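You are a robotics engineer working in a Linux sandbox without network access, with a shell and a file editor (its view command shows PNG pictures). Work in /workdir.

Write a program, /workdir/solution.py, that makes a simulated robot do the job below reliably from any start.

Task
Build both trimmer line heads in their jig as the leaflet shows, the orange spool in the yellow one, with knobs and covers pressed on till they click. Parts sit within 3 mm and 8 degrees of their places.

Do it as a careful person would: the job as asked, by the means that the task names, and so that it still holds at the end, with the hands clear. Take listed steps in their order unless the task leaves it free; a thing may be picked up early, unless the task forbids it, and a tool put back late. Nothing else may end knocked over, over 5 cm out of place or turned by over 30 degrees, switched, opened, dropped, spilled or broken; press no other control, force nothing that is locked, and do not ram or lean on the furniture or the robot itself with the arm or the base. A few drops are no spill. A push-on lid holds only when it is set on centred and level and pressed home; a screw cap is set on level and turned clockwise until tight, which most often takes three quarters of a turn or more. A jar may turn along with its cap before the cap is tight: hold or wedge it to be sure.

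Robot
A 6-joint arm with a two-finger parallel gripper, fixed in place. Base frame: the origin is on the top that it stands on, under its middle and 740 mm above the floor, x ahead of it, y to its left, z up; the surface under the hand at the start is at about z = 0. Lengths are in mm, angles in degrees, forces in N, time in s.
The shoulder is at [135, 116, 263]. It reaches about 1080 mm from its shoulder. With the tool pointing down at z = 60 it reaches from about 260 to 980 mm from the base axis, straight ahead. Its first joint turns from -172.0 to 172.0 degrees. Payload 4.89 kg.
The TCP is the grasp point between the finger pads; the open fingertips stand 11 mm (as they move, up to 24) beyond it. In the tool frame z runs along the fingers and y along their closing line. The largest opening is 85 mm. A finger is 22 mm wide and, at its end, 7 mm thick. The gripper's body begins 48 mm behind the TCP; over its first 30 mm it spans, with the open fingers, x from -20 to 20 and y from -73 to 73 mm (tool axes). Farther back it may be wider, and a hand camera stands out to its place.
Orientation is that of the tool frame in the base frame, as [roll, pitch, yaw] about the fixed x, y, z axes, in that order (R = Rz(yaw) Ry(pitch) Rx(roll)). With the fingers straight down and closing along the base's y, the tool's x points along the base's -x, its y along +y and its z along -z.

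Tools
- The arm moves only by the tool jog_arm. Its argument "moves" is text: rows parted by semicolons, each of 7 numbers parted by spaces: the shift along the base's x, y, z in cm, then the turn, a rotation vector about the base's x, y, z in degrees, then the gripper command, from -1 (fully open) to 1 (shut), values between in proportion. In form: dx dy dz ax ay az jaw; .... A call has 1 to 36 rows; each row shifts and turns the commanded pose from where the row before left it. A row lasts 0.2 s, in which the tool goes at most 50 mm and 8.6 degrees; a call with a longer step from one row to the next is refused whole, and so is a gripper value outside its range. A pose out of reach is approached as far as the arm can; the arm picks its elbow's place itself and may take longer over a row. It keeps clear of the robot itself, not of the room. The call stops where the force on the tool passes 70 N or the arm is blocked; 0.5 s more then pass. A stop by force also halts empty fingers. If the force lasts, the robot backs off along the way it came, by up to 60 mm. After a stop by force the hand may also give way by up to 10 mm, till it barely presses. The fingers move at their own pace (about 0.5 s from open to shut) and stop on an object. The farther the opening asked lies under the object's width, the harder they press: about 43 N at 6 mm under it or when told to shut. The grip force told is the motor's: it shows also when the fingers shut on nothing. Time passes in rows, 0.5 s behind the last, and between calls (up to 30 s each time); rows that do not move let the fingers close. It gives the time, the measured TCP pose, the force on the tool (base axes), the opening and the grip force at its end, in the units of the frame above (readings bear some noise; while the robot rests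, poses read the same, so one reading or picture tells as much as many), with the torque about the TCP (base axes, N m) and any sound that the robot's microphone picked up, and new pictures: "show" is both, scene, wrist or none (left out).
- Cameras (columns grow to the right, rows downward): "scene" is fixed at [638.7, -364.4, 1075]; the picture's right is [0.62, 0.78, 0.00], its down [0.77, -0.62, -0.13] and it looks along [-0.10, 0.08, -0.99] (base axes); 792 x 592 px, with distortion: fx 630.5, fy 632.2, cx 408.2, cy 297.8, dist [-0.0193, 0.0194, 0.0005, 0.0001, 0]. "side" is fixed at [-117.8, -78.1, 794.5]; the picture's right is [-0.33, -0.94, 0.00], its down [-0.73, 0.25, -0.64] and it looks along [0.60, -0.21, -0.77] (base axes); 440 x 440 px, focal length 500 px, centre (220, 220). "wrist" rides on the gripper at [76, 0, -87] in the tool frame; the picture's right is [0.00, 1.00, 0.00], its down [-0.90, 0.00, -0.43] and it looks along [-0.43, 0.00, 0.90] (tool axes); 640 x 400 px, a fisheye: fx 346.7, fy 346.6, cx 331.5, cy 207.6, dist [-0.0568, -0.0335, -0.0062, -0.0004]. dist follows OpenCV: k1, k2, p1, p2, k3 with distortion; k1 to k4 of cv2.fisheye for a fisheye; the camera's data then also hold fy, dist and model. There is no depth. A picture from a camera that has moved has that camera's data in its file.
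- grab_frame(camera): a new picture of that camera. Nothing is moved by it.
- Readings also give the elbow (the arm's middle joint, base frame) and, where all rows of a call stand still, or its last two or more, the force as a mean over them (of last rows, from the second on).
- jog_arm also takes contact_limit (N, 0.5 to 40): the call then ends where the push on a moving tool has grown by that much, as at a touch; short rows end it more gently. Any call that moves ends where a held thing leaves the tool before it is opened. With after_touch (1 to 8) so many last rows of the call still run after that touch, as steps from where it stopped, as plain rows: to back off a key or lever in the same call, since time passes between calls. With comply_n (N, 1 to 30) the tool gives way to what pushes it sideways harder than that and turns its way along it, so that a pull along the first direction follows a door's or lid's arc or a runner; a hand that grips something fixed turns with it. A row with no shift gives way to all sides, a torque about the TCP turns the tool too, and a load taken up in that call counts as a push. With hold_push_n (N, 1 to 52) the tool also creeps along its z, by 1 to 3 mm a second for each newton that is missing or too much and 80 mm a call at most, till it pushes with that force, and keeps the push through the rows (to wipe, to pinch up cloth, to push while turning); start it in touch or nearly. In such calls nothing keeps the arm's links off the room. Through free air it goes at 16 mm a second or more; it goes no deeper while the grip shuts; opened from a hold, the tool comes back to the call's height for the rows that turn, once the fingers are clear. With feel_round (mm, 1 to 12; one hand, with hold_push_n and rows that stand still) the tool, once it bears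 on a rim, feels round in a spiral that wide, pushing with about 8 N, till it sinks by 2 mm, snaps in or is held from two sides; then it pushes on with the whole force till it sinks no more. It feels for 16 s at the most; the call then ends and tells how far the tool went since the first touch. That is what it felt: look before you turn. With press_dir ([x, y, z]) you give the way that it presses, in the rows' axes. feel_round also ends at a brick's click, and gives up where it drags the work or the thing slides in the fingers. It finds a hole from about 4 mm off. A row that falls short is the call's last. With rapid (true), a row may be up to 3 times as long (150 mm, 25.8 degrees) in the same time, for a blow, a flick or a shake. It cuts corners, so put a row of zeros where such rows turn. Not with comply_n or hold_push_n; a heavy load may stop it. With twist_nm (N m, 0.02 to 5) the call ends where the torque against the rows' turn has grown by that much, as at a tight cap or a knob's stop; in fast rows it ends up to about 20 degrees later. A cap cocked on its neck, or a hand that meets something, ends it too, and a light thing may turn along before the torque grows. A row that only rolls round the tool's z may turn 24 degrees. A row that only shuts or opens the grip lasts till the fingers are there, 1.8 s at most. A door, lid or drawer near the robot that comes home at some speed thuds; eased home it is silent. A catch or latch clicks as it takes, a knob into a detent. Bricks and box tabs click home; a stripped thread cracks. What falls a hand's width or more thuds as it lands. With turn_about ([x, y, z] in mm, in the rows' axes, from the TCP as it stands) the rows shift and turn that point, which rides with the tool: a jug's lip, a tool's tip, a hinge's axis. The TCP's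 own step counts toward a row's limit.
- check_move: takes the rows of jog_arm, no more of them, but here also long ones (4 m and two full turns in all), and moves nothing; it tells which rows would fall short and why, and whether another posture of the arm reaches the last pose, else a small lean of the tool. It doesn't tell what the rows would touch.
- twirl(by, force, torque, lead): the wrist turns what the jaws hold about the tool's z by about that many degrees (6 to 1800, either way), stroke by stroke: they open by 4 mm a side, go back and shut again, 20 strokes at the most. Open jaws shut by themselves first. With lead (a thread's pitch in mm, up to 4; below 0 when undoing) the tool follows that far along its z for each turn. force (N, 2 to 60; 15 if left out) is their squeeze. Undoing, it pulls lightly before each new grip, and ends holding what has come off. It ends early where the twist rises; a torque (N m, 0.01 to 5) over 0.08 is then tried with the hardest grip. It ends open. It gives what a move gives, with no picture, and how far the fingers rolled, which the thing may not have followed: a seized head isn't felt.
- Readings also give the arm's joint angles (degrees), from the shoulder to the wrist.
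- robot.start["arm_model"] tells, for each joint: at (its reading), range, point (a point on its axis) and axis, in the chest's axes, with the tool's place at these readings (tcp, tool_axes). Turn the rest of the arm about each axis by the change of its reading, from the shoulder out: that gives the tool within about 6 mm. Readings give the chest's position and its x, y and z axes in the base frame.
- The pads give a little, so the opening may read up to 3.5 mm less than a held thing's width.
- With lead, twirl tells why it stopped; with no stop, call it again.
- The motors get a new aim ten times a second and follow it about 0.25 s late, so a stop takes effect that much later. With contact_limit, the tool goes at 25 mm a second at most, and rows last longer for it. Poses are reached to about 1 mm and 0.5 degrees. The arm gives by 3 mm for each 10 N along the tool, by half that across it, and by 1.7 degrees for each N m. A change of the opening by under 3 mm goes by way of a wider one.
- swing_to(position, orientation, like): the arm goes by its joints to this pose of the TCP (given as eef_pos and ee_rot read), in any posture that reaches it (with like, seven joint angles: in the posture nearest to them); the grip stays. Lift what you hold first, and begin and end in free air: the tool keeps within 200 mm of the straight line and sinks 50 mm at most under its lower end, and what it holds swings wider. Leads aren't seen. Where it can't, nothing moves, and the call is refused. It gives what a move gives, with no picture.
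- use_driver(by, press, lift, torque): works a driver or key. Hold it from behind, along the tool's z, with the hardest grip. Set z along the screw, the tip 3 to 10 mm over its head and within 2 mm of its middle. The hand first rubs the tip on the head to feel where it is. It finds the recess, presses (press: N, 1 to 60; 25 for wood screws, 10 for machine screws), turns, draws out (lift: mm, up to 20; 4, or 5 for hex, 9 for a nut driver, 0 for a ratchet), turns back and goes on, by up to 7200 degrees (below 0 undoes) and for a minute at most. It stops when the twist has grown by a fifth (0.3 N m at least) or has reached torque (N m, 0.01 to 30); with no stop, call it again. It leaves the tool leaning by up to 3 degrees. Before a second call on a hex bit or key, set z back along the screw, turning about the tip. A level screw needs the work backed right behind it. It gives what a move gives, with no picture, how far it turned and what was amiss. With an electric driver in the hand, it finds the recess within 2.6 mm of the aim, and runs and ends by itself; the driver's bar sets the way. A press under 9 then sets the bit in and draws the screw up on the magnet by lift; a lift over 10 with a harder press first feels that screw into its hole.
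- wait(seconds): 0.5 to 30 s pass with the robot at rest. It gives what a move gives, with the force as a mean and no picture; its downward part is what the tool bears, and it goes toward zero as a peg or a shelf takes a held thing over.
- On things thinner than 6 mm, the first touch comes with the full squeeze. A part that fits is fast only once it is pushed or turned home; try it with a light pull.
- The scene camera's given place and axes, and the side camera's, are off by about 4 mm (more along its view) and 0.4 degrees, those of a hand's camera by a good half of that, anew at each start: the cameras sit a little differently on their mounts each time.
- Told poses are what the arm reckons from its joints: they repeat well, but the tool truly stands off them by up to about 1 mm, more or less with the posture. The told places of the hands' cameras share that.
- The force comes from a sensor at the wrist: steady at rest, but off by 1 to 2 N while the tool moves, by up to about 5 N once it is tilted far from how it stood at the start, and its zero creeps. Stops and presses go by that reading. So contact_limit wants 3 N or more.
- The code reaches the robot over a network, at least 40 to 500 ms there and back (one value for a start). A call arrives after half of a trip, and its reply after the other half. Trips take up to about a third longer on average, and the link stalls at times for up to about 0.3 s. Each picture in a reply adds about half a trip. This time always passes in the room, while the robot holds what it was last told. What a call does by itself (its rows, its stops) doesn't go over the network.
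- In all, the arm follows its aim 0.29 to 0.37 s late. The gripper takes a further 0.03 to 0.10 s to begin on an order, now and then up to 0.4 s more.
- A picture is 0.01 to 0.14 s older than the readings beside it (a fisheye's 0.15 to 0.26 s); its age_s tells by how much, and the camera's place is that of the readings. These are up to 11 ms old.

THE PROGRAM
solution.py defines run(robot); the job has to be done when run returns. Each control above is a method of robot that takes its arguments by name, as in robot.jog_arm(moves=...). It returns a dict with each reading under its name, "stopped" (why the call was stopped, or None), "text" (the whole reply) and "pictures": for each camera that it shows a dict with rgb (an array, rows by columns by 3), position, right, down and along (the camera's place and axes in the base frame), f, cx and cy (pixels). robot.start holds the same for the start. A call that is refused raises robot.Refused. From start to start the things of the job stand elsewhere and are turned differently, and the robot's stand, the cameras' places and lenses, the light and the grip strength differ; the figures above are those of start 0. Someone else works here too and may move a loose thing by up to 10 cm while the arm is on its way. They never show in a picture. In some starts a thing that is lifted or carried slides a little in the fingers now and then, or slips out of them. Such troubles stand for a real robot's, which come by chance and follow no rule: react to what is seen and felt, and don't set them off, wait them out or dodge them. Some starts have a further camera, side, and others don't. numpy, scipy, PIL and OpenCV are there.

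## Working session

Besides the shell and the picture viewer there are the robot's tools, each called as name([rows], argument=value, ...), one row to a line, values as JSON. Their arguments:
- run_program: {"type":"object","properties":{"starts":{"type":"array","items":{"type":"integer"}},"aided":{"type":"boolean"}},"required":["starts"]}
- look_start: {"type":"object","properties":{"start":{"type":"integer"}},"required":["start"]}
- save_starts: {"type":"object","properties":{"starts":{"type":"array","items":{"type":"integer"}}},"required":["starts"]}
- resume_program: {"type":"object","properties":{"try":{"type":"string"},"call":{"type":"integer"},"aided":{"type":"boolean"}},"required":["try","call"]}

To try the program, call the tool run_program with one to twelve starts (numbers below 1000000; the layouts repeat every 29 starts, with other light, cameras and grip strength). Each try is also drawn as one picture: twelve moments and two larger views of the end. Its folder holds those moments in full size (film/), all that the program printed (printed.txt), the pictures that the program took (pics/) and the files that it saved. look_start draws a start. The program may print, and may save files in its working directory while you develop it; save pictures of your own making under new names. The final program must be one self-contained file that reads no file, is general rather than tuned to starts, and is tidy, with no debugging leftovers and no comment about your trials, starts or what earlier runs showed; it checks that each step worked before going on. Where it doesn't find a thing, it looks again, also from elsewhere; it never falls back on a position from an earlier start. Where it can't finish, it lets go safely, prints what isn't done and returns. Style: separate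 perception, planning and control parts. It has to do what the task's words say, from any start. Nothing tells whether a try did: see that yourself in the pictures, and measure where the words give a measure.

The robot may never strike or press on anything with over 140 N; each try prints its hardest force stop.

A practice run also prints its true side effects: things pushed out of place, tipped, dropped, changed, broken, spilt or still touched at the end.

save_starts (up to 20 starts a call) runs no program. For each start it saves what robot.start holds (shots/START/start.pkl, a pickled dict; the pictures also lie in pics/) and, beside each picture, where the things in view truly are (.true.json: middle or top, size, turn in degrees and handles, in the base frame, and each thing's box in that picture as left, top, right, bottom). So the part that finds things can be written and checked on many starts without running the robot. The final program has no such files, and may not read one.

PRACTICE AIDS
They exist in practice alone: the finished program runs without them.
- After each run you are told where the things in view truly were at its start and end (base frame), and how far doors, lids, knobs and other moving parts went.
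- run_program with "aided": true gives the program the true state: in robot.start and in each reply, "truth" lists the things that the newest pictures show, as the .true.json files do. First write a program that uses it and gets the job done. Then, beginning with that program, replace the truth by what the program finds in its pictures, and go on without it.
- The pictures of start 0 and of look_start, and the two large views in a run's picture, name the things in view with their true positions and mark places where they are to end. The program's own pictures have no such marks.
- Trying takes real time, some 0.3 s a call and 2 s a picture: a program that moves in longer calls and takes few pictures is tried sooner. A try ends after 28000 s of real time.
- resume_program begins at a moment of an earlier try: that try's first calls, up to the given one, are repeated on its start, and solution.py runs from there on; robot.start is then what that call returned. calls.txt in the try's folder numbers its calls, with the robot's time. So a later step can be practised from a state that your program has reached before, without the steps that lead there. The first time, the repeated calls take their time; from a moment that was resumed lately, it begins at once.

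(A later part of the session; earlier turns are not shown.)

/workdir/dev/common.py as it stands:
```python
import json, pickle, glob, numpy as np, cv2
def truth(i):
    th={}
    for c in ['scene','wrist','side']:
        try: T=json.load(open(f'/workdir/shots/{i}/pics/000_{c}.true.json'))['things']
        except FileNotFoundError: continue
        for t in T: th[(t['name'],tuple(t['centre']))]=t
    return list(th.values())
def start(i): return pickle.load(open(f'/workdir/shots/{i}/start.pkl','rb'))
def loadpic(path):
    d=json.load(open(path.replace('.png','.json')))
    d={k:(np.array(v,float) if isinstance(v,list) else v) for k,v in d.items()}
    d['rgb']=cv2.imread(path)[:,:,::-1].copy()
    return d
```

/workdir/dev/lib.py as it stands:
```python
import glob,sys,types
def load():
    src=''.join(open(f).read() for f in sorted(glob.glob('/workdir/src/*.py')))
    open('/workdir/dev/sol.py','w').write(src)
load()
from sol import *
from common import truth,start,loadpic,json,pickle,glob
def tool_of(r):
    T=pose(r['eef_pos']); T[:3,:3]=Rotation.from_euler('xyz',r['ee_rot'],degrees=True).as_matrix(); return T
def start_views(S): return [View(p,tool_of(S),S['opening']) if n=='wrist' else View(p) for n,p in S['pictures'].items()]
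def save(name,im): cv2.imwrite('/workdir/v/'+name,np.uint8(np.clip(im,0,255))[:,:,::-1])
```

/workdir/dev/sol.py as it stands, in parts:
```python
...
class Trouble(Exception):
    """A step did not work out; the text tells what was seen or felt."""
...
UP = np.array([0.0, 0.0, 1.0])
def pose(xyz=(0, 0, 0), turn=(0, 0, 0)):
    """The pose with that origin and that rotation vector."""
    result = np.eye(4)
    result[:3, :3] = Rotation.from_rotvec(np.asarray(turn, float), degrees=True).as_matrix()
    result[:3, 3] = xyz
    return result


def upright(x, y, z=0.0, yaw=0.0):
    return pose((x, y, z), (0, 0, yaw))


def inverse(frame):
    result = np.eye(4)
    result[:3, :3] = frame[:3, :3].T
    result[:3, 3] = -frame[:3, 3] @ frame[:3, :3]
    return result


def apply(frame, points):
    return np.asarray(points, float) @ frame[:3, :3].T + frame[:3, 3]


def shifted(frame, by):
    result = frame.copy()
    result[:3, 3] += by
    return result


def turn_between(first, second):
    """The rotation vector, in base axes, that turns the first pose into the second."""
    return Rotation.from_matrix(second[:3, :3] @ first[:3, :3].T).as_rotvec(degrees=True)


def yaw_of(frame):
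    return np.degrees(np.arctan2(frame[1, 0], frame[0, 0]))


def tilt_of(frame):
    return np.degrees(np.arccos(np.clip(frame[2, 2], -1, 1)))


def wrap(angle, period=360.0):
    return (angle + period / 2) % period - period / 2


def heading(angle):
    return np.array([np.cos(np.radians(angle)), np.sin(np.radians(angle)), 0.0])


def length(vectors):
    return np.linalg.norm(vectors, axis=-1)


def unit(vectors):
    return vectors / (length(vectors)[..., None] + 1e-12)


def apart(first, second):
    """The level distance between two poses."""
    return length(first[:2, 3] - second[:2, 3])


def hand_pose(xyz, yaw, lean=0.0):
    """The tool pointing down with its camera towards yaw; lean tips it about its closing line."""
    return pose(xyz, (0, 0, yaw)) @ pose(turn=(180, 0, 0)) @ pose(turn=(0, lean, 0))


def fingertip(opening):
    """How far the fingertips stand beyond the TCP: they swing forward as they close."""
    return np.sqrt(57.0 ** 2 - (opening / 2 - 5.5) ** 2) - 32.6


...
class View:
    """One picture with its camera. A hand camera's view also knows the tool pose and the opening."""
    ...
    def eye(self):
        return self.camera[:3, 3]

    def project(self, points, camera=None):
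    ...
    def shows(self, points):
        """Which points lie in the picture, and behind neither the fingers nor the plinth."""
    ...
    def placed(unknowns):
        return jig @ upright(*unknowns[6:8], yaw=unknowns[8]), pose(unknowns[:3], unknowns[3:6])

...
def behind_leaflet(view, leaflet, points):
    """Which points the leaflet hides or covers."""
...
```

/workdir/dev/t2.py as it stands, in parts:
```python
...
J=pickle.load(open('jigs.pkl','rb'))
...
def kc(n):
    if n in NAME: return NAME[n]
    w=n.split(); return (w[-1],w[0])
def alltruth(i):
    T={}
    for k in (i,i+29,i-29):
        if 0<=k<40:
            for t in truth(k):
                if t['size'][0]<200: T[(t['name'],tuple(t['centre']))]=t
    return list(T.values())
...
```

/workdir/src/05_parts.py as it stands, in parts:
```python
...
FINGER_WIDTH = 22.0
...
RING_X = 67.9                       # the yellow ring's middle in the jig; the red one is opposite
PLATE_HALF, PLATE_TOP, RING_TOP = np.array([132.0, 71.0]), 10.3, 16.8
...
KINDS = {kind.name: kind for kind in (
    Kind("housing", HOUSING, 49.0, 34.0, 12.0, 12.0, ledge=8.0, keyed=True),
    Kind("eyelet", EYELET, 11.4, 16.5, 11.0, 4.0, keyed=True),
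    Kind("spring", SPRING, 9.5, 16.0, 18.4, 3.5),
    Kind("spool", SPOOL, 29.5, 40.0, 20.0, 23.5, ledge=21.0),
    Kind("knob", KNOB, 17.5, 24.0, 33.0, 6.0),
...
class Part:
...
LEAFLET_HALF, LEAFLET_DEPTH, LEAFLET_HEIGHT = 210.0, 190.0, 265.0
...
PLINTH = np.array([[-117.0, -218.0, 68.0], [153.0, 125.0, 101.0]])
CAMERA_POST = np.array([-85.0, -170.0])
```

```bash
cd /workdir; cat > src/20_planning.py <<'EOF'
# ======================================================================================
# Planning
# ======================================================================================

CLEARANCE = 7.0
FULL_OPENING = 85.0
CAMERA_SEAT = np.array([76.0, 0.0, -87.0])      # in the tool frame
SHOULDER = np.array([60.0, 0.0, 263.0])         # on the first joint's axis
UPPER_ARM, FOREARM, SIDE_STEP, WRIST_LINK, HAND_LENGTH = 425.0, 392.0, 134.0, 100.0, 242.0


def straight(start, goal, step):
    """Poses along the line to the goal, at most step mm and 8 degrees apart."""
    shift, turn = goal[:3, 3] - start[:3, 3], turn_between(start, goal)
    count = int(max(1, np.ceil(length(shift) / step), np.ceil(length(turn) / 8.0)))
    turned = shifted(start, -start[:3, 3])
    return [pose(start[:3, 3] + shift * share, turn * share) @ turned for share in np.arange(1, count + 1) / count]


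def arm_posture(tools):
    """For each tool pose: whether it is in reach, the hand's unwrapped yaw, and spheres round the links."""
    tool_x, tool_z = tools[:, :3, 0], tools[:, :3, 2]
    wrist = tools[:, :3, 3] - HAND_LENGTH * tool_z - SHOULDER
    base_turn = np.degrees(np.arctan2(wrist[:, 1], wrist[:, 0]) - np.arcsin(SIDE_STEP / np.maximum(length(wrist[:, :2]), SIDE_STEP)))
    outward = np.stack([np.cos(np.radians(base_turn)), np.sin(np.radians(base_turn)), 0 * base_turn], axis=1)
    sideways = np.cross(UP, outward)
    link = unit(np.cross(sideways, tool_z))
    roll = np.degrees(np.arctan2((np.cross(link, tool_x) * tool_z).sum(axis=1), (link * tool_x).sum(axis=1)))
    forearm_end = wrist + WRIST_LINK * link - SIDE_STEP * sideways
    out, span = (forearm_end * outward).sum(axis=1), length(forearm_end)
    rise = np.arctan2(forearm_end[:, 2], out) + np.arccos(
        np.clip((UPPER_ARM ** 2 + span ** 2 - FOREARM ** 2) / (2 * UPPER_ARM * span), -1, 1))
    elbow = UPPER_ARM * (np.cos(rise)[:, None] * outward + np.sin(rise)[:, None] * UP)
    in_reach = (out > 125) & (span < UPPER_ARM + FOREARM - 14) & (abs(base_turn) < 165) & (abs(roll) < 168)
    links = [forearm_end + SIDE_STEP * sideways] + [forearm_end + share * (elbow - forearm_end) for share in (0, 0.2, 0.4, 0.6)]
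    return in_reach, base_turn + 180 - roll, np.stack(links, axis=1) + SHOULDER


def hand_spheres(opening):
    """Centres and radii of spheres that cover the hand, in the tool frame."""
    gap, tip = opening / 2, fingertip(opening)
    finger = np.array([(-6, gap + 4, tip - 5, 6), (6, gap + 4, tip - 5, 6), (0, gap + 7, tip - 18, 12),
                       (0, gap + 13, tip - 38, 17), (0, 44 + gap / 5, -62, 22)])
    body = [(0, 0, -75, 38), (0, 0, -112, 46), (0, 0, -155, 46), (0, 0, -198, 48), (0, 0, -242, 62),
            (88, 0, -105, 32), (52, 0, -118, 26), (-52, 0, -100, 27)]
    spheres = np.vstack([finger, finger * [1, -1, 1, 1], body])
    return spheres[:, :3], spheres[:, 3]


def box_distance(points, low, high):
    return length(np.maximum(np.maximum(low - points, points - high), 0))


class Room:
    """What the arm has to keep clear of."""

    def __init__(self, jig, leaflet):
        self.jig, self.leaflet = jig, leaflet
        self.loose = []         # the parts that have been seen on the table
        self.placed = []        # the parts in the jig

    def fixed_distance(self, points):
        """How far the points are from the leaflet, the wall behind it, and the robot's stand."""
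        x, y, z = np.moveaxis(apply(inverse(self.leaflet), points), -1, 0)
        face = (z * LEAFLET_DEPTH - (y + 8) * LEAFLET_HEIGHT) / np.hypot(LEAFLET_DEPTH, LEAFLET_HEIGHT)
        outside = np.stack([np.maximum(np.maximum(face, -8 - y), z - LEAFLET_HEIGHT - 5), abs(x) - LEAFLET_HALF - 12], axis=-1)
        leaflet = np.where(outside.max(axis=-1) > 0, length(np.maximum(outside, 0)), outside.max(axis=-1))
        wall = (points - apply(self.leaflet, (0, LEAFLET_DEPTH, 0))) @ self.jig[:3, 1]
        plinth = box_distance(points, PLINTH[0] * [1, 1, 0], PLINTH[1])
        column = np.maximum(length(points[..., :2] - SHOULDER[:2]) - 78, points[..., 2] - SHOULDER[2] - 80)
        return np.min([leaflet, wall, plinth, column, length(points[..., :2] - CAMERA_POST) - 32], axis=0)

    def clearance(self, tools, opening, without=None):
        """For each tool pose, the least gap between the arm and the room; far below zero if out of reach."""
        tools = np.asarray(tools)
        in_reach, _, links = arm_posture(tools)
        centres, radii = hand_spheres(opening)
        points = centres @ tools[:, :3, :3].transpose(0, 2, 1) + tools[:, None, :3, 3]
        gaps = self.fixed_distance(points)
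        gaps = np.minimum(gaps, box_distance(apply(inverse(self.jig), points), [*-PLATE_HALF, 0], [*PLATE_HALF, RING_TOP]))
        for part in self.loose + self.placed:
            if part is not without:
                beside = length(points[..., :2] - part.pose[:2, 3]) - part.kind.radius
                above = points[..., 2] - part.pose[2, 3] - part.kind.height
                gaps = np.minimum(gaps, np.hypot(np.maximum(beside, 0), np.maximum(above, 0)))
        gaps = np.minimum((gaps - radii).min(axis=1), self.fixed_distance(links).min(axis=1) - 60)
        return np.where(in_reach, gaps, -100.0)

    def is_free(self, places, radius, without=None):
        """Whether discs of that radius on the table touch nothing that is known."""
        gaps = np.minimum(self.fixed_distance(places * [1, 1, 0]),
                          box_distance(apply(inverse(self.jig), places)[..., :2], -PLATE_HALF, PLATE_HALF))
        for part in self.loose:
            if part is not without:
                gaps = np.minimum(gaps, length(places[..., :2] - part.pose[:2, 3]) - part.kind.radius)
        return gaps > radius

    def travel_height(self):
        """A height at which anything passes over the parts, loose or placed."""
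        return max([40.0] + [part.pose[2, 3] + part.kind.height for part in self.placed]) + 9.0


def unwrapped_yaw(tool):
    """The hand's yaw, counted on in full turns as far as the last joint has turned."""
    rough = arm_posture(tool[None])[1][0]
    return rough + wrap(yaw_of(tool) - rough)


def traverse(start, goal, bend):
    """Poses from start to goal, straight (bend 0) or round the base (bend 1), within the wrist's range."""
    ends = np.array([start[:3, 3], goal[:3, 3]]) - SHOULDER
    radii, bearings = length(ends[:, :2]), np.degrees(np.arctan2(ends[:, 1], ends[:, 0]))
    yaws = [unwrapped_yaw(start), unwrapped_yaw(goal)]
    first, last = (pose(turn=(0, 0, -yaw)) @ shifted(end, -end[:3, 3]) for yaw, end in zip(yaws, (start, goal)))
    tip = turn_between(first, last)
    way = length(ends[1] - ends[0]) * (1 + 0.7 * bend)
    count = int(np.ceil(max(1, way / 36, np.hypot(yaws[1] - yaws[0], length(tip)) / 7.5)))
    poses = []
    for share in np.arange(1, count + 1) / count:
        line = ends[0] + share * (ends[1] - ends[0])
        curve = np.interp(share, (0, 1), radii) * heading(np.interp(share, (0, 1), bearings)) + line[2] * UP
        place = SHOULDER + line + bend * (curve - line)
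        poses.append(pose(place, (0, 0, np.interp(share, (0, 1), yaws))) @ pose(turn=tip * share) @ first)
    return poses


def plan_route(room, start, goal, opening, load=None):
    """A clear path to the goal: up, across and down. The load is a held part, posed in the tool frame."""
    def raised(tool, height):
        low = apply(tool, (0, 0, fingertip(opening)))[2] - 0.2 * tilt_of(tool @ pose(turn=(180, 0, 0)))
        if load:
            part = tool @ load.pose
            low = min(low, part[2, 3] - load.kind.radius * np.sin(np.radians(min(tilt_of(part), 90))))
        return shifted(tool, max(0.0, height - low) * UP)

    def is_clear(poses):
        if load and (room.fixed_distance((np.array(poses) @ load.pose)[:, :3, 3]) < load.kind.radius + 2).any():
            return False
        return room.clearance(poses, opening).min() > least

    least = min(CLEARANCE, room.clearance([start, goal], opening).min() - 1)
    for extra in (0, 30, 70, 130, 200, 270):
        height = room.travel_height() + extra
        first, last = raised(start, height), raised(goal, height)
        vias = [raised(hand_pose(apply(room.jig, (x, 60, 0)), yaw), height)
                for x in (0, -170, 170) for yaw in (yaw_of(goal), yaw_of(start), yaw_of(room.jig) + 90)]
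        ways = itertools.chain((traverse(first, last, bend) for bend in (0, 1)),
                               (traverse(first, via, 1) + traverse(via, last, 1) for via in vias))
        for way in ways:
            if is_clear(way):
                rising = straight(start, first, 30) if first[2, 3] > start[2, 3] + 0.5 else []
                sinking = straight(last, goal, 30) if last[2, 3] > goal[2, 3] + 0.5 else []
                return rising + way + sinking
    raise Trouble("no clear way for the arm")


def travel_cost(start, tools):
    """Roughly the seconds that it takes to get to each tool pose."""
    turn = abs(arm_posture(tools)[1] - arm_posture(start[None])[1])
    return np.maximum(length(tools[:, :3, 3] - start[:3, 3]) / 180, turn / 38)


# ---- Grasps ----------------------------------------------------------------------------

@dataclass(eq=False)
class Grasp:
    """A way to take an upright part. Only a direct one serves to put it into the jig."""
    yaw: float          # of the hand, from the part's own if that is keyed
    lean: float
    width: float
    direct: bool

    @property
    def opening(self):
        return self.width + 13.0

    def tool(self, part):
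        kind, lean = part.kind, np.radians(self.lean)
        yaw = self.yaw + (yaw_of(part.pose) if kind.keyed else 0.0)
        height = max(kind.grip_height, kind.ledge + 2.0 + FINGER_WIDTH / 2 * abs(np.sin(lean)))
        tips = part.pose[:3, 3] + height * UP + 4 * np.sin(2 * lean) * heading(yaw)
        return hand_pose(tips, yaw, self.lean) @ pose((0, 0, -fingertip(self.width)))

    def hover(self, part):
        """The pose over the grasp at which the fingers are clear of the part."""
        return shifted(self.tool(part), (part.kind.height - part.kind.grip_height + 9.0) * UP)


def possible_grasps(kind):
    """Every grasp of this kind of part, each with a cost that prefers the direct ones."""
    for lean in (0, 12, -12, 20, -20, 28, -28, 36, -36):
        lean_cost = 0 if lean == 0 else 40 + abs(lean) * (1.0 if lean > 0 else 1.6)
        if kind.name == "eyelet":
            for yaw in (90, 270):
                yield Grasp(yaw, lean, kind.grip_width, lean == 0), lean_cost
                yield Grasp(yaw + 90, lean, EYELET_LENGTH, False), lean_cost + 30
        else:
            for yaw in range(0, 360, 15):
                askew = abs(wrap(yaw - 90, 180)) if kind.keyed else 0       # a lug is to face the camera
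                yield Grasp(yaw, lean, kind.grip_width, lean == 0), lean_cost + askew / 6


def plan_grasps(room, part, start):
    """The clear grasps of a part, best first."""
    grasps, costs = zip(*possible_grasps(part.kind))
    tools = np.array([grasp.tool(part) for grasp in grasps])
    gaps = np.min([room.clearance(tools + rise * np.outer(np.eye(4)[2], np.eye(4)[3]), grasps[0].opening, without=part)
                   for rise in (0, 25, 50)], axis=0)
    costs = np.array(costs) + travel_cost(start, tools) + np.maximum(25 - gaps, 0) / 2
    return [grasps[index] for index in np.argsort(costs) if gaps[index] > CLEARANCE]


def plan_overlook(room, part, hover, opening):
    """A clear pose near the hover from which the camera looks down on the part as steeply as it can."""
    tools = []
    for rise in (65, 100):
        high = shifted(hover, rise * UP)
        centred = (part.pose[:3, 3] - apply(high, CAMERA_SEAT)) * [1, 1, 0] + 22 * unit(high[:3, 0] * [1, 1, 0])
        tools += [shifted(high, share * centred) for share in (1.0, 0.7, 0.4, 0.0)]
    tools = np.array(tools)
    good = (room.clearance(tools, opening) > CLEARANCE) & in_field(tools, part.pose[None, :3, 3], wide=True)[:, 0]
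    return tools[good.argmax()] if good.any() else shifted(hover, 20 * UP)


def plan_set_down(room, load, start, opening, green):
    """A tool pose that stands the held part upright on a free place, from where it can be taken directly."""
    held = start @ load.pose
    grid = itertools.product(np.arange(-360, 361, 24), np.arange(-168, 241, 24), [0])
    places = apply(room.jig, np.array(list(grid)))
    places = places[room.is_free(places, load.kind.radius + 28) & green(places, load.kind.radius + 14)]
    for place in places[np.argsort(length(places - held[:3, 3]) + 0.6 * length(places - room.jig[:3, 3]))][:60]:
        for turn in (0, 45, -45, 90, -90):
            part = Part(load.kind, load.colour, upright(*place[:2], yaw=yaw_of(held) + turn))
            tool = part.pose @ inverse(load.pose)
            if room.clearance([tool, shifted(tool, 50 * UP)], opening).min() > CLEARANCE:
                if sum(grasp.direct for grasp in plan_grasps(room, part, tool)) > (0 if load.kind.name == "eyelet" else 12):
                    return tool
    raise Trouble(f"no free place to set the {load} down")


# ---- Viewpoints ------------------------------------------------------------------------

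def in_field(tools, points, wide=False):
    """For each tool pose and point: whether the hand camera sees it well, past the fingers."""
    rays = points - (tools[:, :3, :3] @ CAMERA_SEAT + tools[:, :3, 3])[:, None]
    x, y, z = np.moveaxis(rays @ tools[:, :3, :3], -1, 0)
    angle = np.degrees(np.arctan2(-x, z))
    well = (angle > 0) & (angle < (40 if wide else 31)) & (abs(y) < 0.8 * z) & (length(rays) < 380)
    return well & (wide | (length(rays[..., :2]) < -rays[..., 2]))


def calibration_poses(jig):
    """Views of the jig from all round, most of them as near as when a part is put in."""
    poses = []
    for turn, x, height in ((0, RING_X, 48), (45, 0, 170), (90, RING_X, 48), (90, -RING_X, 48), (180, -RING_X, 48),
                            (225, 0, 170), (270, -RING_X, 48), (270, RING_X, 48)):
        back = 0.25 * (height - 48) * heading(turn)
        poses.append(hand_pose(apply(jig, back + (x, 0, height)), yaw_of(jig) + turn))
    return poses


class Search:
    """Keeps track of where on the table parts may still be unseen, and picks the next viewpoint."""

    def __init__(self, room):
        self.room = room
        cells = np.array(list(itertools.product(np.arange(-560, 561, 35), np.arange(-385, 386, 35), [10.0])))
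        free = room.is_free(apply(room.jig, cells), 5)
        self.cells = apply(room.jig, cells[free])
        self.unseen = 1 / (1 + (cells[free, 0] / 380) ** 6 + (cells[free, 1] / 240) ** 6)
        grid = itertools.product(range(-480, 481, 80), range(-240, 321, 80), range(0, 360, 45), (-10, 15))
        tools = np.array([hand_pose(apply(room.jig, (x, y, 185)), yaw_of(room.jig) + yaw, lean) for x, y, yaw, lean in grid])
        self.tools = tools[room.clearance(tools, FULL_OPENING) > 3 * CLEARANCE]
        self.fields = in_field(self.tools, self.cells)

    def suspect(self, place, radius=110.0):
        """Something may have moved to somewhere round this place."""
        self.unseen = np.maximum(self.unseen, 4 / (1 + (length(self.cells[:, :2] - place[:2]) / radius) ** 8))

    def next_viewpoint(self, start):
        index = (self.fields @ self.unseen / (8 + travel_cost(start, self.tools))).argmax()
        tool = self.tools[index]
        self.unseen[self.fields[index]] *= 0.5
        self.tools, self.fields = np.delete(self.tools, index, axis=0), np.delete(self.fields, index, axis=0)
        return tool

    def note(self, view):
        seen = in_field(view.tool[None], self.cells)[0] & view.shows(self.cells)
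        self.unseen[seen & ~behind_leaflet(view, self.room.leaflet, self.cells)] *= 0.06


EOF
sed -i 's/^SLOT_X, SLOT_HALF, SILL.*/&\nEYELET_LENGTH = 19.5/' src/05_parts.py
cat > src/30_control.py <<'EOF'
# ======================================================================================
# Control
# ======================================================================================

class Arm:
    """Sends paths to the robot, and keeps its newest readings."""

    ROWS_PER_CALL = 36

    def __init__(self, robot):
        self.robot = robot
        self.reading = robot.start
        self.jaw = 1 - 2 * min(self.opening, FULL_OPENING) / FULL_OPENING
        self.mount = np.eye(4)      # how the hand camera sits off its told place
        self.clicked = False

    @property
    def tool(self):
        result = pose(self.reading["eef_pos"])
        result[:3, :3] = Rotation.from_euler("xyz", self.reading["ee_rot"], degrees=True).as_matrix()
        return result

    @property
    def opening(self):
        return self.reading["opening"]

    @property
    def force(self):
        return np.array(self.reading.get("mean force", self.reading["force"]))

    def _rows(self, start, poses):
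        steps = ([*(goal[:3, 3] - last[:3, 3]) / 10, *turn_between(last, goal), self.jaw]
                 for last, goal in zip([start, *poses], poses))
        return "; ".join(" ".join(f"{value:.4f}" for value in step) for step in steps)

    def follow(self, poses, **options):
        """Runs one row to each pose. Returns why the arm stopped early, or None."""
        poses = [self.tool, *poses]
        for first in range(1, len(poses), self.ROWS_PER_CALL):
            rows = self._rows(poses[first - 1], poses[first:first + self.ROWS_PER_CALL])
            self.reading = self.robot.jog_arm(moves=rows, **options)
            self.clicked |= "click" in self.reading["text"]
            trace(self, poses[-1], options)  #dev
            if self.reading["stopped"]:
                return self.reading["stopped"]
        return None

    def can_follow(self, poses):
        poses = [self.tool, *poses]
        poses = poses[::int(np.ceil(len(poses) / (self.ROWS_PER_CALL - 1)))] + poses[-1:]
        return "fall short" not in self.robot.check_move(moves=self._rows(poses[0], poses[1:]))["text"]

    def travel(self, poses):
        """Follows a path through free air."""
        stopped = self.follow(poses)
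        if stopped:
            raise Trouble(f"the arm stopped on its way: {stopped}")
        if length(self.tool[:3, 3] - poses[-1][:3, 3]) > 2.0:
            self.follow(straight(self.tool, poses[-1], 20))

    def rise(self, by):
        self.travel(straight(self.tool, shifted(self.tool, by * UP), 12))

    def sink(self, by, limit):
        """Goes straight down until the push has grown by the limit. Returns why it stopped early, or None."""
        return self.follow(straight(self.tool, shifted(self.tool, -by * UP), 3), contact_limit=limit)

    def settle(self, goal, tolerance, point=(0, 0, 0)):
        """Brings a point of the tool frame exactly over its nearby goal.

        Very small steps do not move the arm, so each try goes by way of a short swerve.
        """
        for attempt in range(9):
            miss = length((apply(self.tool, point) - apply(goal, point))[:2])
            turn = turn_between(self.tool, goal)
            slack = 1 + attempt / 10
            note('settle', attempt, (apply(self.tool, point) - apply(goal, point)), turn)  #dev
            if miss < tolerance * slack and length(turn) < 0.45 * slack and abs(self.tool[2, 3] - goal[2, 3]) < 0.9:
                return
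            self.travel(straight(self.tool, shifted(goal, (1.8, 1.8, 2.5)), 12) + [goal, goal])

    def push(self, force, seconds=1.0, **options):
        """Bears down along the tool with that force."""
        return self.follow([self.tool] * int(round(seconds / 0.2)), hold_push_n=force, **options)

    def set_opening(self, opening):
        self.jaw = float(np.clip(1 - 2 * opening / FULL_OPENING, -1, 1))
        self.follow([self.tool])

    def look(self):
        """A picture of the hand camera, taken at rest."""
        self.follow([self.tool], show="wrist")
        return View(self.reading["pictures"]["wrist"], self.tool, self.opening, self.mount)

    def overview(self, camera="scene"):
        return View(self.robot.grab_frame(camera=camera)["pictures"][camera])


EOF
cd dev; cat > t4.py <<'EOF'
from t2 import *
for i in range(29):
    j,L=J[i]; room=Room(j,L); S=start(i); T0=tool_of(S); t=time.time()
    for t_ in alltruth(i):
        k,c=kc(t_['name']); P=Part(KINDS[k],c,upright(*t_['centre'][:2],yaw=t_['yaw']))
        if not any(apart(P.pose,q.pose)<10 for q in room.loose): room.loose.append(P)
    out=[]; cal=calibration_poses(j); cl=room.clearance(cal,85)
    s=Search(room); n=0; cur=T0; cov=[]
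    for n in range(8):
        v=s.next_viewpoint(cur); plan_route(room,cur,v,85); cur=v
        seen=in_field(v[None],s.cells)[0]; s.unseen[seen]*=0.06
        cov.append(in_field(v[None],np.array([p.pose[:3,3] for p in room.loose]))[0])
    cov=np.cumsum(cov,0)>0
    for P in list(room.loose):
        G=plan_grasps(room,P,cur)
        if not G: out.append('NONE %s %s'%(P,P.pose[:2,3])); continue
        g=G[0]; h=g.hover(P); o=plan_overlook(room,P,h,g.opening)
        try:
            plan_route(room,cur,o,g.opening); plan_route(room,o,h,g.opening)
            load=Part(P.kind,P.colour,inverse(g.tool(P))@P.pose)
            room.loose.remove(P)
            if not g.direct:
                d=plan_set_down(room,load,h,g.width,lambda p,r:True); plan_route(room,h,shifted(d,10*UP),g.width,load)
                out.append('%s%d'%(P.kind.name[:2],g.lean))
            else:
                goal=hand_pose(apply(j,(68,0,80)),yaw_of(j)+90); 
                if room.clearance([goal],20)[0]<0: goal=hand_pose(apply(j,(68,0,80)),yaw_of(j)-90)
                R=plan_route(room,h,goal,g.width,load); top=max((p@load.pose)[2,3] for p in R)
                if top>70: out.append('high%d'%top)
            room.loose.append(P)
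        except Trouble as e: out.append('T %s %s %s'%(P,P.pose[:2,3],e))
    print(i,len(room.loose),'start %.0f'%room.clearance([T0],85)[0],'cal',(cl>7).sum(),'cov',cov.sum(1)[3:],' '.join(out),'%.1fs'%(time.time()-t))
EOF
python3 t4.py
```

```text
0 14 start 162 cal 8 cov [ 8 11 12 13 14] ey0 ho12 0.8s
1 14 start 182 cal 8 cov [ 9 10 11 11 11] kn12 0.7s
2 14 start 158 cal 8 cov [11 11 12 13 13] ey0 ho28 1.8s
3 14 start 210 cal 8 cov [ 9 11 13 13 14] ey12 kn20 1.0s
4 14 start 120 cal 7 cov [ 9 11 12 12 13] ey12 sp20 0.7s
5 14 start 165 cal 8 cov [ 8 10 10 10 11] ho36 kn12 3.7s
6 14 start 208 cal 8 cov [ 9 10 12 13 13] ey0 ho12 0.6s
7 14 start -4 cal 7 cov [11 11 13 13 14] ho12 sp28 ho12 1.4s
8 14 start 208 cal 8 cov [10 13 14 14 14] ey12 ho20 1.6s
9 14 start 149 cal 7 cov [ 8 10 11 11 12] ey0 ho12 kn20 1.3s
10 14 start 163 cal 7 cov [10 10 11 11 11] ey20 kn20 1.2s
11 14 start 98 cal 7 cov [10 13 14 14 14] ey12 sp28 sp12 1.0s
12 14 start -30 cal 7 cov [10 12 12 13 14] sp36 kn20 co12 2.0s
13 14 start 195 cal 8 cov [ 9 10 11 11 13] sp12 ey12 sp12 0.7s
14 14 start 148 cal 8 cov [ 9 11 12 12 14] sp12 0.7s
15 14 start 146 cal 8 cov [12 13 13 13 13]  0.5s
16 14 start 77 cal 8 cov [ 8 11 11 11 12]  0.5s
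17 14 start 186 cal 8 cov [ 9 10 11 12 13] ey12 kn12 0.8s
18 14 start 38 cal 8 cov [10 10 11 12 12] NONE eyelet [-123. -360.] T spring [-143. -300.] no clear way for the arm sp12 kn20 kn12 1.5s
19 14 start 167 cal 8 cov [ 9  9 13 13 14] ey20 0.5s
20 14 start 34 cal 8 cov [10 11 12 12 13] ey12 ey12 sp20 kn12 1.4s
21 14 start 45 cal 8 cov [10 11 13 14 14] sp12 sp12 0.7s
22 14 start 161 cal 8 cov [11 12 13 14 14] co20 1.0s
23 14 start 119 cal 8 cov [ 8 10 11 11 13] ey0 sp12 ey12 ho20 0.9s
24 14 start 125 cal 8 cov [ 8 10 11 11 11] sp28 ey20 0.6s
25 14 start 137 cal 8 cov [ 9 11 13 13 13] sp28 kn20 2.9s
26 14 start 117 cal 8 cov [10 11 12 13 13] ey0 ho12 kn12 0.6s
27 14 start 82 cal 8 cov [ 8 11 11 12 13] ey-12 ho12 ho20 1.4s
28 14 start 183 cal 8 cov [10 10 10 11 11] NONE eyelet [ 759. -594.] sp20 1.0s
```

```bash
cd /workdir/dev; cat > t5.py <<'EOF'
from t2 import *
ims=[]
for i in (18,28,7,12):
    j,L=J[i]; S=start(i); v=View(S['pictures']['scene']); im=S['pictures']['scene']['rgb'].copy()
    def line(a,b,c):
        P=v.project(np.linspace(a,b,20)); cv2.polylines(im,[np.int32(P)],False,c,1)
    for a,b in (((-210,0,0),(210,0,0)),((-210,0,0),(-210,190,265)),((210,0,0),(210,190,265)),((-210,190,265),(210,190,265))): line(apply(L,a),apply(L,b),(255,0,0))
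    w=apply(L,(0,190,0)); line(w-500*j[:3,0],w+500*j[:3,0],(0,0,255))
    (x0,y0,z0),(x1,y1,z1)=PLINTH
    for a,b in (((x0,y0),(x1,y0)),((x1,y0),(x1,y1)),((x0,y0),(x0,y1))): line(np.array([*a,z1]),np.array([*b,z1]),(255,255,0))
    ims.append(im)
    for t in alltruth(i):
        q=apply(inverse(L),t['centre'])
        if q[1]>-30: print(i,t['name'],t['centre'],q.round(),t['yaw'])
save('a.png',np.vstack([np.hstack(ims[:2]),np.hstack(ims[2:])]))
EOF
python3 t5.py
```

```text
18 line eyelet [252.0, -876.0, 8.0] [-311.  -11.    8.] -157.0
28 line eyelet [759.0, -594.0, 8.0] [-268.   77.    8.] 26.0
12 red cover [537.0, -788.0, 10.0] [361.   5.  10.] -10.0
```

View /workdir/v/a.png

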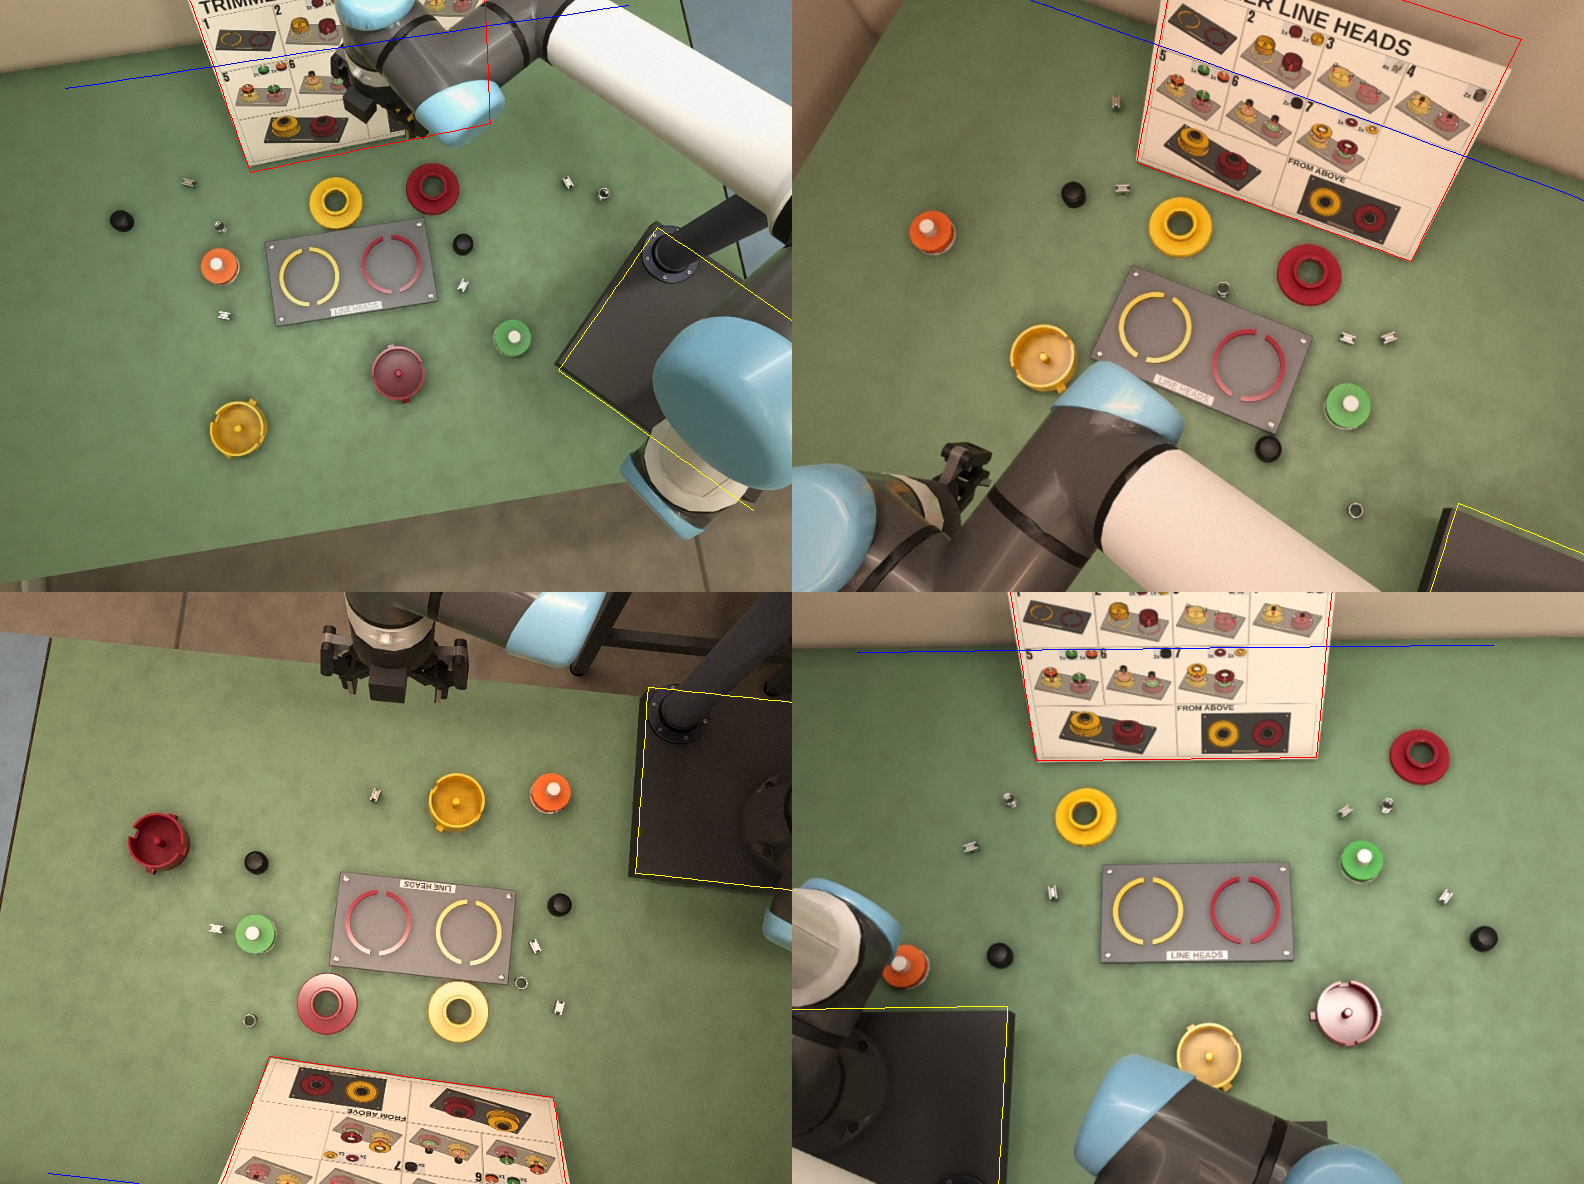

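```bash
cd /workdir; cat > dev/hooks.py <<'EOF'
import time as _time, pickle as _pickle
_F = open('log.txt', 'w')
np.set_printoptions(precision=2, suppress=True, linewidth=200)
_N = [0, 0]
def note(*a): print(*[('%.2f' % x if isinstance(x, float) else x) for x in a], file=_F, flush=True)
_SKIP = ('text','pictures','truth','clock','eef_pos','ee_rot','force','mean force','ft_torque','opening','grasp_force','joint angles','elbow','chest position','chest axes','stopped')
def trace(arm, goal, options):
    r = arm.reading; _N[0] += 1
    extra = {k: str(v)[:150] for k, v in r.items() if k not in _SKIP and v is not None and 'joints allow' not in k and 'stopped in' not in k}
    if r.get('pictures'):
        _N[1] += 1; extra['pic'] = _N[1]
        with open('views.pkl', 'ab') as f: _pickle.dump((_N[1], arm.tool, arm.opening, arm.mount, r.get('truth'), r['pictures']['wrist']['position']), f)
    note('   >', r['clock'], r['eef_pos'], r['ee_rot'], 'F', r.get('mean force', r['force']), 'o', r['opening'], r['grasp_force'],
         {k: v for k, v in options.items() if k != 'show'} or '', (r['stopped'] or '')[:110], extra or '')
def truth_near(arm, frame, within=30):
    return [(t['name'], t['centre'], t['yaw'], t['tilt'], t['foot_top_z']) for t in arm.reading.get('truth') or []
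            if np.hypot(*(np.array(t['centre'][:2]) - frame[:2, 3])) < within]
EOF
cat > dev/build.sh <<'EOF'
#!/bin/bash
# usage: build.sh dev [extra.py] | final
cd /workdir
if [ "$1" = final ]; then cat src/*.py | grep -v '#dev$' > solution.py
else cat src/*.py dev/hooks.py ${2:+"$2"} > solution.py; fi
python3 -m py_compile solution.py && wc -l solution.py; rm -rf __pycache__
EOF
chmod +x dev/build.sh
cat > dev/exp3.py <<'EOF'
def run(robot):
    a=Arm(robot)
    note(a.reading['joint angles'], a.tool[:3,3])
    a.travel(straight(a.tool, shifted(a.tool,(0,0,340-a.tool[2,3])),30))
    a.travel(traverse(a.tool, hand_pose((200,-480,340),180),0))
    a.travel(traverse(a.tool, hand_pose((200,-480,340),180-60),0))
    for lean in (60,85):
        a.travel(straight(a.tool, hand_pose((170,-430,340),125,lean),30)); a.look()
    a.travel(straight(a.tool, hand_pose((200,-480,340),120),30))
    a.travel(traverse(a.tool, hand_pose((100,-400,150),90),0))
    note(a.reading['joint angles'],a.reading['elbow'],arm_posture(a.tool[None]))
    for xy in ((60,-400),(30,-400),(0,-390),(-40,-380),(-80,-370),(-123,-360),(-143,-300),(-200,-280)):
        for z in (150,25):
            P=straight(a.tool,hand_pose((*xy,z),90),60)
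            note(xy,z,robot.check_move(moves=a._rows(a.tool,P))['text'][:600])
    a.overview()
EOF
dev/build.sh dev dev/exp3.py; cd dev; python3 - <<'EOF'
from lib import *
for i in range(40):
    S=start(i)
    if 'side' in S['pictures']: print(i,S['pictures']['side']['position'].round(),end=' ')
EOF
```

```text
1086 solution.py
0 [-118.  -78.  794.] 1 [1195.   -9.  709.] 2 [1191.   37.  732.] 3 [-105.  -51.  842.] 4 [ -102. -1119.   803.] 5 [1151.  241.  738.] 6 [-256. -622.  667.] 7 [ -182. -1095.   786.] 8 [  -1. -448.  886.] 9 [ -203. -1436.   901.] 10 [  682. -1687.  1023.] 11 [   -8. -1035.   879.] 12 [  -67. -1036.   810.] 13 [1293. -122.  673.] 14 [1308.  147. 1029.] 15 [-128.  170.  663.] 16 [1306.  303.  962.] 17 [1185.  120.  819.] 18 [ 894. -832.  815.] 19 [-123.   40.  590.] 20 [1201. -527.  768.] 21 [1289.  121.  631.] 22 [1280.  463. 1141.] 23 [-538. -484.  858.] 24 [1376.  211. 1057.] 25 [ -306. -1128.  1543.] 26 [1091. -548.  882.] 27 [1297. -136.  791.] 28 [1118.   28.  786.] 29 [1257.  213.  632.] 30 [1214.  119. 1140.] 31 [1134.   45.  785.] 32 [1135.  266.  752.] 33 [ -219. -1195.   738.] 34 [1146.  334.  637.] 35 [1259. -164. 1202.] 36 [ -161. -1223.   675.] 37 [1144.  493. 1178.] 38 [ -283. -1828.  1019.] 39 [  770. -1212.  1519.] 
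```

run_program(starts=[18])

```text
start 18: the program ran to its end; ended at 23 s after 26 calls; force stops 0; side effects: none; picture: runs/010_start18/film.png
truly, at the start (base frame, mm): line eyelet middle [252.0, -876.0, 8.0], turned -157.0 degrees; line eyelet middle [393.0, -688.0, 8.0], turned -153.0 degrees; yellow housing middle [521.0, -557.0, 17.0], turned 102.0 degrees; coil spring middle [280.0, -786.0, 8.0], turned 80.0 degrees; orange line spool middle [333.0, -744.0, 20.0], turned 23.0 degrees; line eyelet middle [-123.0, -360.0, 8.0], turned -27.0 degrees; line eyelet middle [123.0, -401.0, 8.0], turned -82.0 degrees; red housing middle [302.0, -403.0, 17.0], turned -38.0 degrees; coil spring middle [-143.0, -300.0, 8.0], turned 118.0 degrees; green line spool middle [147.0, -287.0, 20.0], turned 34.0 degrees; bump knob middle [369.0, -927.0, 12.0], turned -152.0 degrees; yellow cover middle [133.0, -656.0, 10.0], turned 90.0 degrees; bump knob middle [66.0, -441.0, 12.0], turned -45.0 degrees; red cover middle [17.0, -539.0, 10.0], turned 165.0 degrees; line head leaflet middle [-52.0, -745.0, 133.0], turned 138.0 degrees
truly, at the end (base frame, mm): line eyelet middle [252.0, -876.0, 8.0], turned -157.0 degrees; line eyelet middle [393.0, -688.0, 8.0], turned -153.0 degrees; yellow housing middle [521.0, -557.0, 17.0], turned 102.0 degrees; coil spring middle [280.0, -786.0, 8.0], turned 80.0 degrees; orange line spool middle [333.0, -744.0, 20.0], turned 23.0 degrees; line eyelet middle [-123.0, -360.0, 8.0], turned -27.0 degrees; line eyelet middle [123.0, -401.0, 8.0], turned -82.0 degrees; red housing middle [302.0, -403.0, 17.0], turned -38.0 degrees; coil spring middle [-143.0, -300.0, 8.0], turned 118.0 degrees; green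 line spool middle [147.0, -287.0, 20.0], turned 34.0 degrees; bump knob middle [369.0, -927.0, 12.0], turned -152.0 degrees; yellow cover middle [133.0, -656.0, 10.0], turned 90.0 degrees; bump knob middle [66.0, -441.0, 12.0], turned -45.0 degrees; red cover middle [17.0, -539.0, 10.0], turned 165.0 degrees; line head leaflet middle [-52.0, -745.0, 133.0], turned 138.0 degrees
```

```bash
cd /workdir; cut -c1-420 runs/010_start18/log.txt | grep -v '^   >' | cut -c1-330; ls runs/010_start18/pics; python3 -c "
import cv2,glob,numpy as np
f=sorted(glob.glob('runs/010_start18/pics/*wrist.png'))[-2:]
cv2.imwrite('v/a.png',np.hstack([cv2.imread(x) for x in f]))"
```

```text
[-104.6, 19.7, 0.0, 94.5, 114.1, 90.0, -104.5] [  38.7 -615.2  260.9]
[-103.8, 2.8, 0.0, 136.3, 139.4, 89.8, -13.7] [62.0, -22.0, 688.0] (array([ True]), array([89.9]), array([[[ 124.24, -301.32,  390.8 ],
        [  -5.92, -269.48,  390.8 ],
        [   6.26, -219.7 ,  450.13],
        [  18.43, -169.92,  509.47],
        [  30.61, -120.15,  568.8 ]]]))
(60, -400) 150 would fall short: row 1 (row 1: the arm would meet the robot's body; short by 15.0 mm and 0.0 degrees; no clear posture reaches the last pose from here; it does with the tool turned by [0.0, 15.0, 0.0] degrees about the base axes)
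(60, -400) 25 would fall short: row 3 (row 3: the arm would meet the robot's body; short by 11.0 mm and 0.0 degrees; no clear posture reaches the last pose from here; it does with the tool turned by [0.0, 15.0, 0.0] degrees about the base axes)
(30, -400) 150 would fall short: row 1, 2 (row 1: the arm would meet the robot's body; short by 10.0 mm and 0.0 degrees; no clear posture reaches the last pose from here; it does with the tool turned by [0.0, 15.0, 0.0] degrees about the base axes)
(30, -400) 25 would fall short: row 2, 3 (row 2: the arm would meet the robot's body; short by 27.0 mm and 0.0 degrees; no clear posture reaches the last pose from here; it does with the tool turned by [0.0, 15.0, 0.0] degrees about the base axes)
(0, -390) 150 would fall short: row 1, 2 (row 1: the arm would meet the robot's body; short by 27.0 mm and 0.0 degrees; no clear posture reaches the last pose from here; it does with the tool turned by [11.0, 11.0, 0.0] degrees about the base axes)
(0, -390) 25 would fall short: row 1, 2, 3 (row 1: the arm would meet the robot's body; short by 11.0 mm and 0.0 degrees; no clear posture reaches the last pose from here; it does with the tool turned by [0.0, 30.0, 0.0] degrees about the base axes)
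(-40, -380) 150 would fall short: row 1, 2, 3 (row 1: the arm would meet the robot's body; short by 25.0 mm and 0.0 degrees; no clear posture reaches the last pose from here; it does with the tool turned by [21.0, 21.0, 0.0] degrees about the base axes)
(-40, -380) 25 would fall short: row 1, 2, 3, 4 (row 1: the arm would meet the robot's body; short by 15.0 mm and 0.0 degrees; no clear posture reaches the last pose from here; it does with the tool turned by [0.0, 30.0, 0.0] degrees about the base axes)
(-80, -370) 150 would fall short: row 1, 2, 3, 4 (row 1: the arm would meet the robot's body; short by 24.0 mm and 0.0 degrees; no clear posture reaches the last pose from here; it does with the tool turned by [21.0, 21.0, 0.0] degrees about the base axes)
(-80, -370) 25 would fall short: row 1, 2, 3, 4 (row 1: the arm would meet the robot's body; short by 26.0 mm and 0.0 degrees; no clear posture reaches the last pose from here)
(-123, -360) 150 would fall short: row 1, 2, 3, 4 (row 1: the arm would meet the robot's body; short by 36.0 mm and 0.0 degrees; no clear posture reaches the last pose from here)
(-123, -360) 25 would fall short: row 1, 2, 3, 4, 5 (row 1: the arm would meet the robot's body; short by 26.0 mm and 0.0 degrees; no clear posture reaches the last pose from here)
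(-143, -300) 150 would fall short: row 1, 2, 3, 4, 5 (row 1: the arm would meet the robot's body; short by 33.0 mm and 0.0 degrees; no clear posture reaches the last pose from here; it does with the tool turned by [0.0, -30.0, 0.0] degrees about the base axes)
(-143, -300) 25 would fall short: row 1, 2, 3, 4, 5 (row 1: the arm would meet the robot's body; short by 35.0 mm and 0.0 degrees; no clear posture reaches the last pose from here)
(-200, -280) 150 would fall short: row 1, 2, 3, 4, 5, 6 (row 1: the arm would meet the robot's body; short by 34.0 mm and 0.0 degrees; no clear posture reaches the last pose from here; it does with the tool turned by [11.0, -11.0, 0.0] degrees about the base axes)
(-200, -280) 25 would fall short: row 1, 2, 3, 4, 5, 6 (row 1: the arm would meet the robot's body; short by 36.0 mm and 0.0 degrees; no clear posture reaches the last pose from here)
000_scene.json
000_scene.png
000_side.json
000_side.png
000_wrist.json
000_wrist.png
006_wrist.json
006_wrist.png
009_wrist.json
009_wrist.png
029_scene.json
029_scene.png
```

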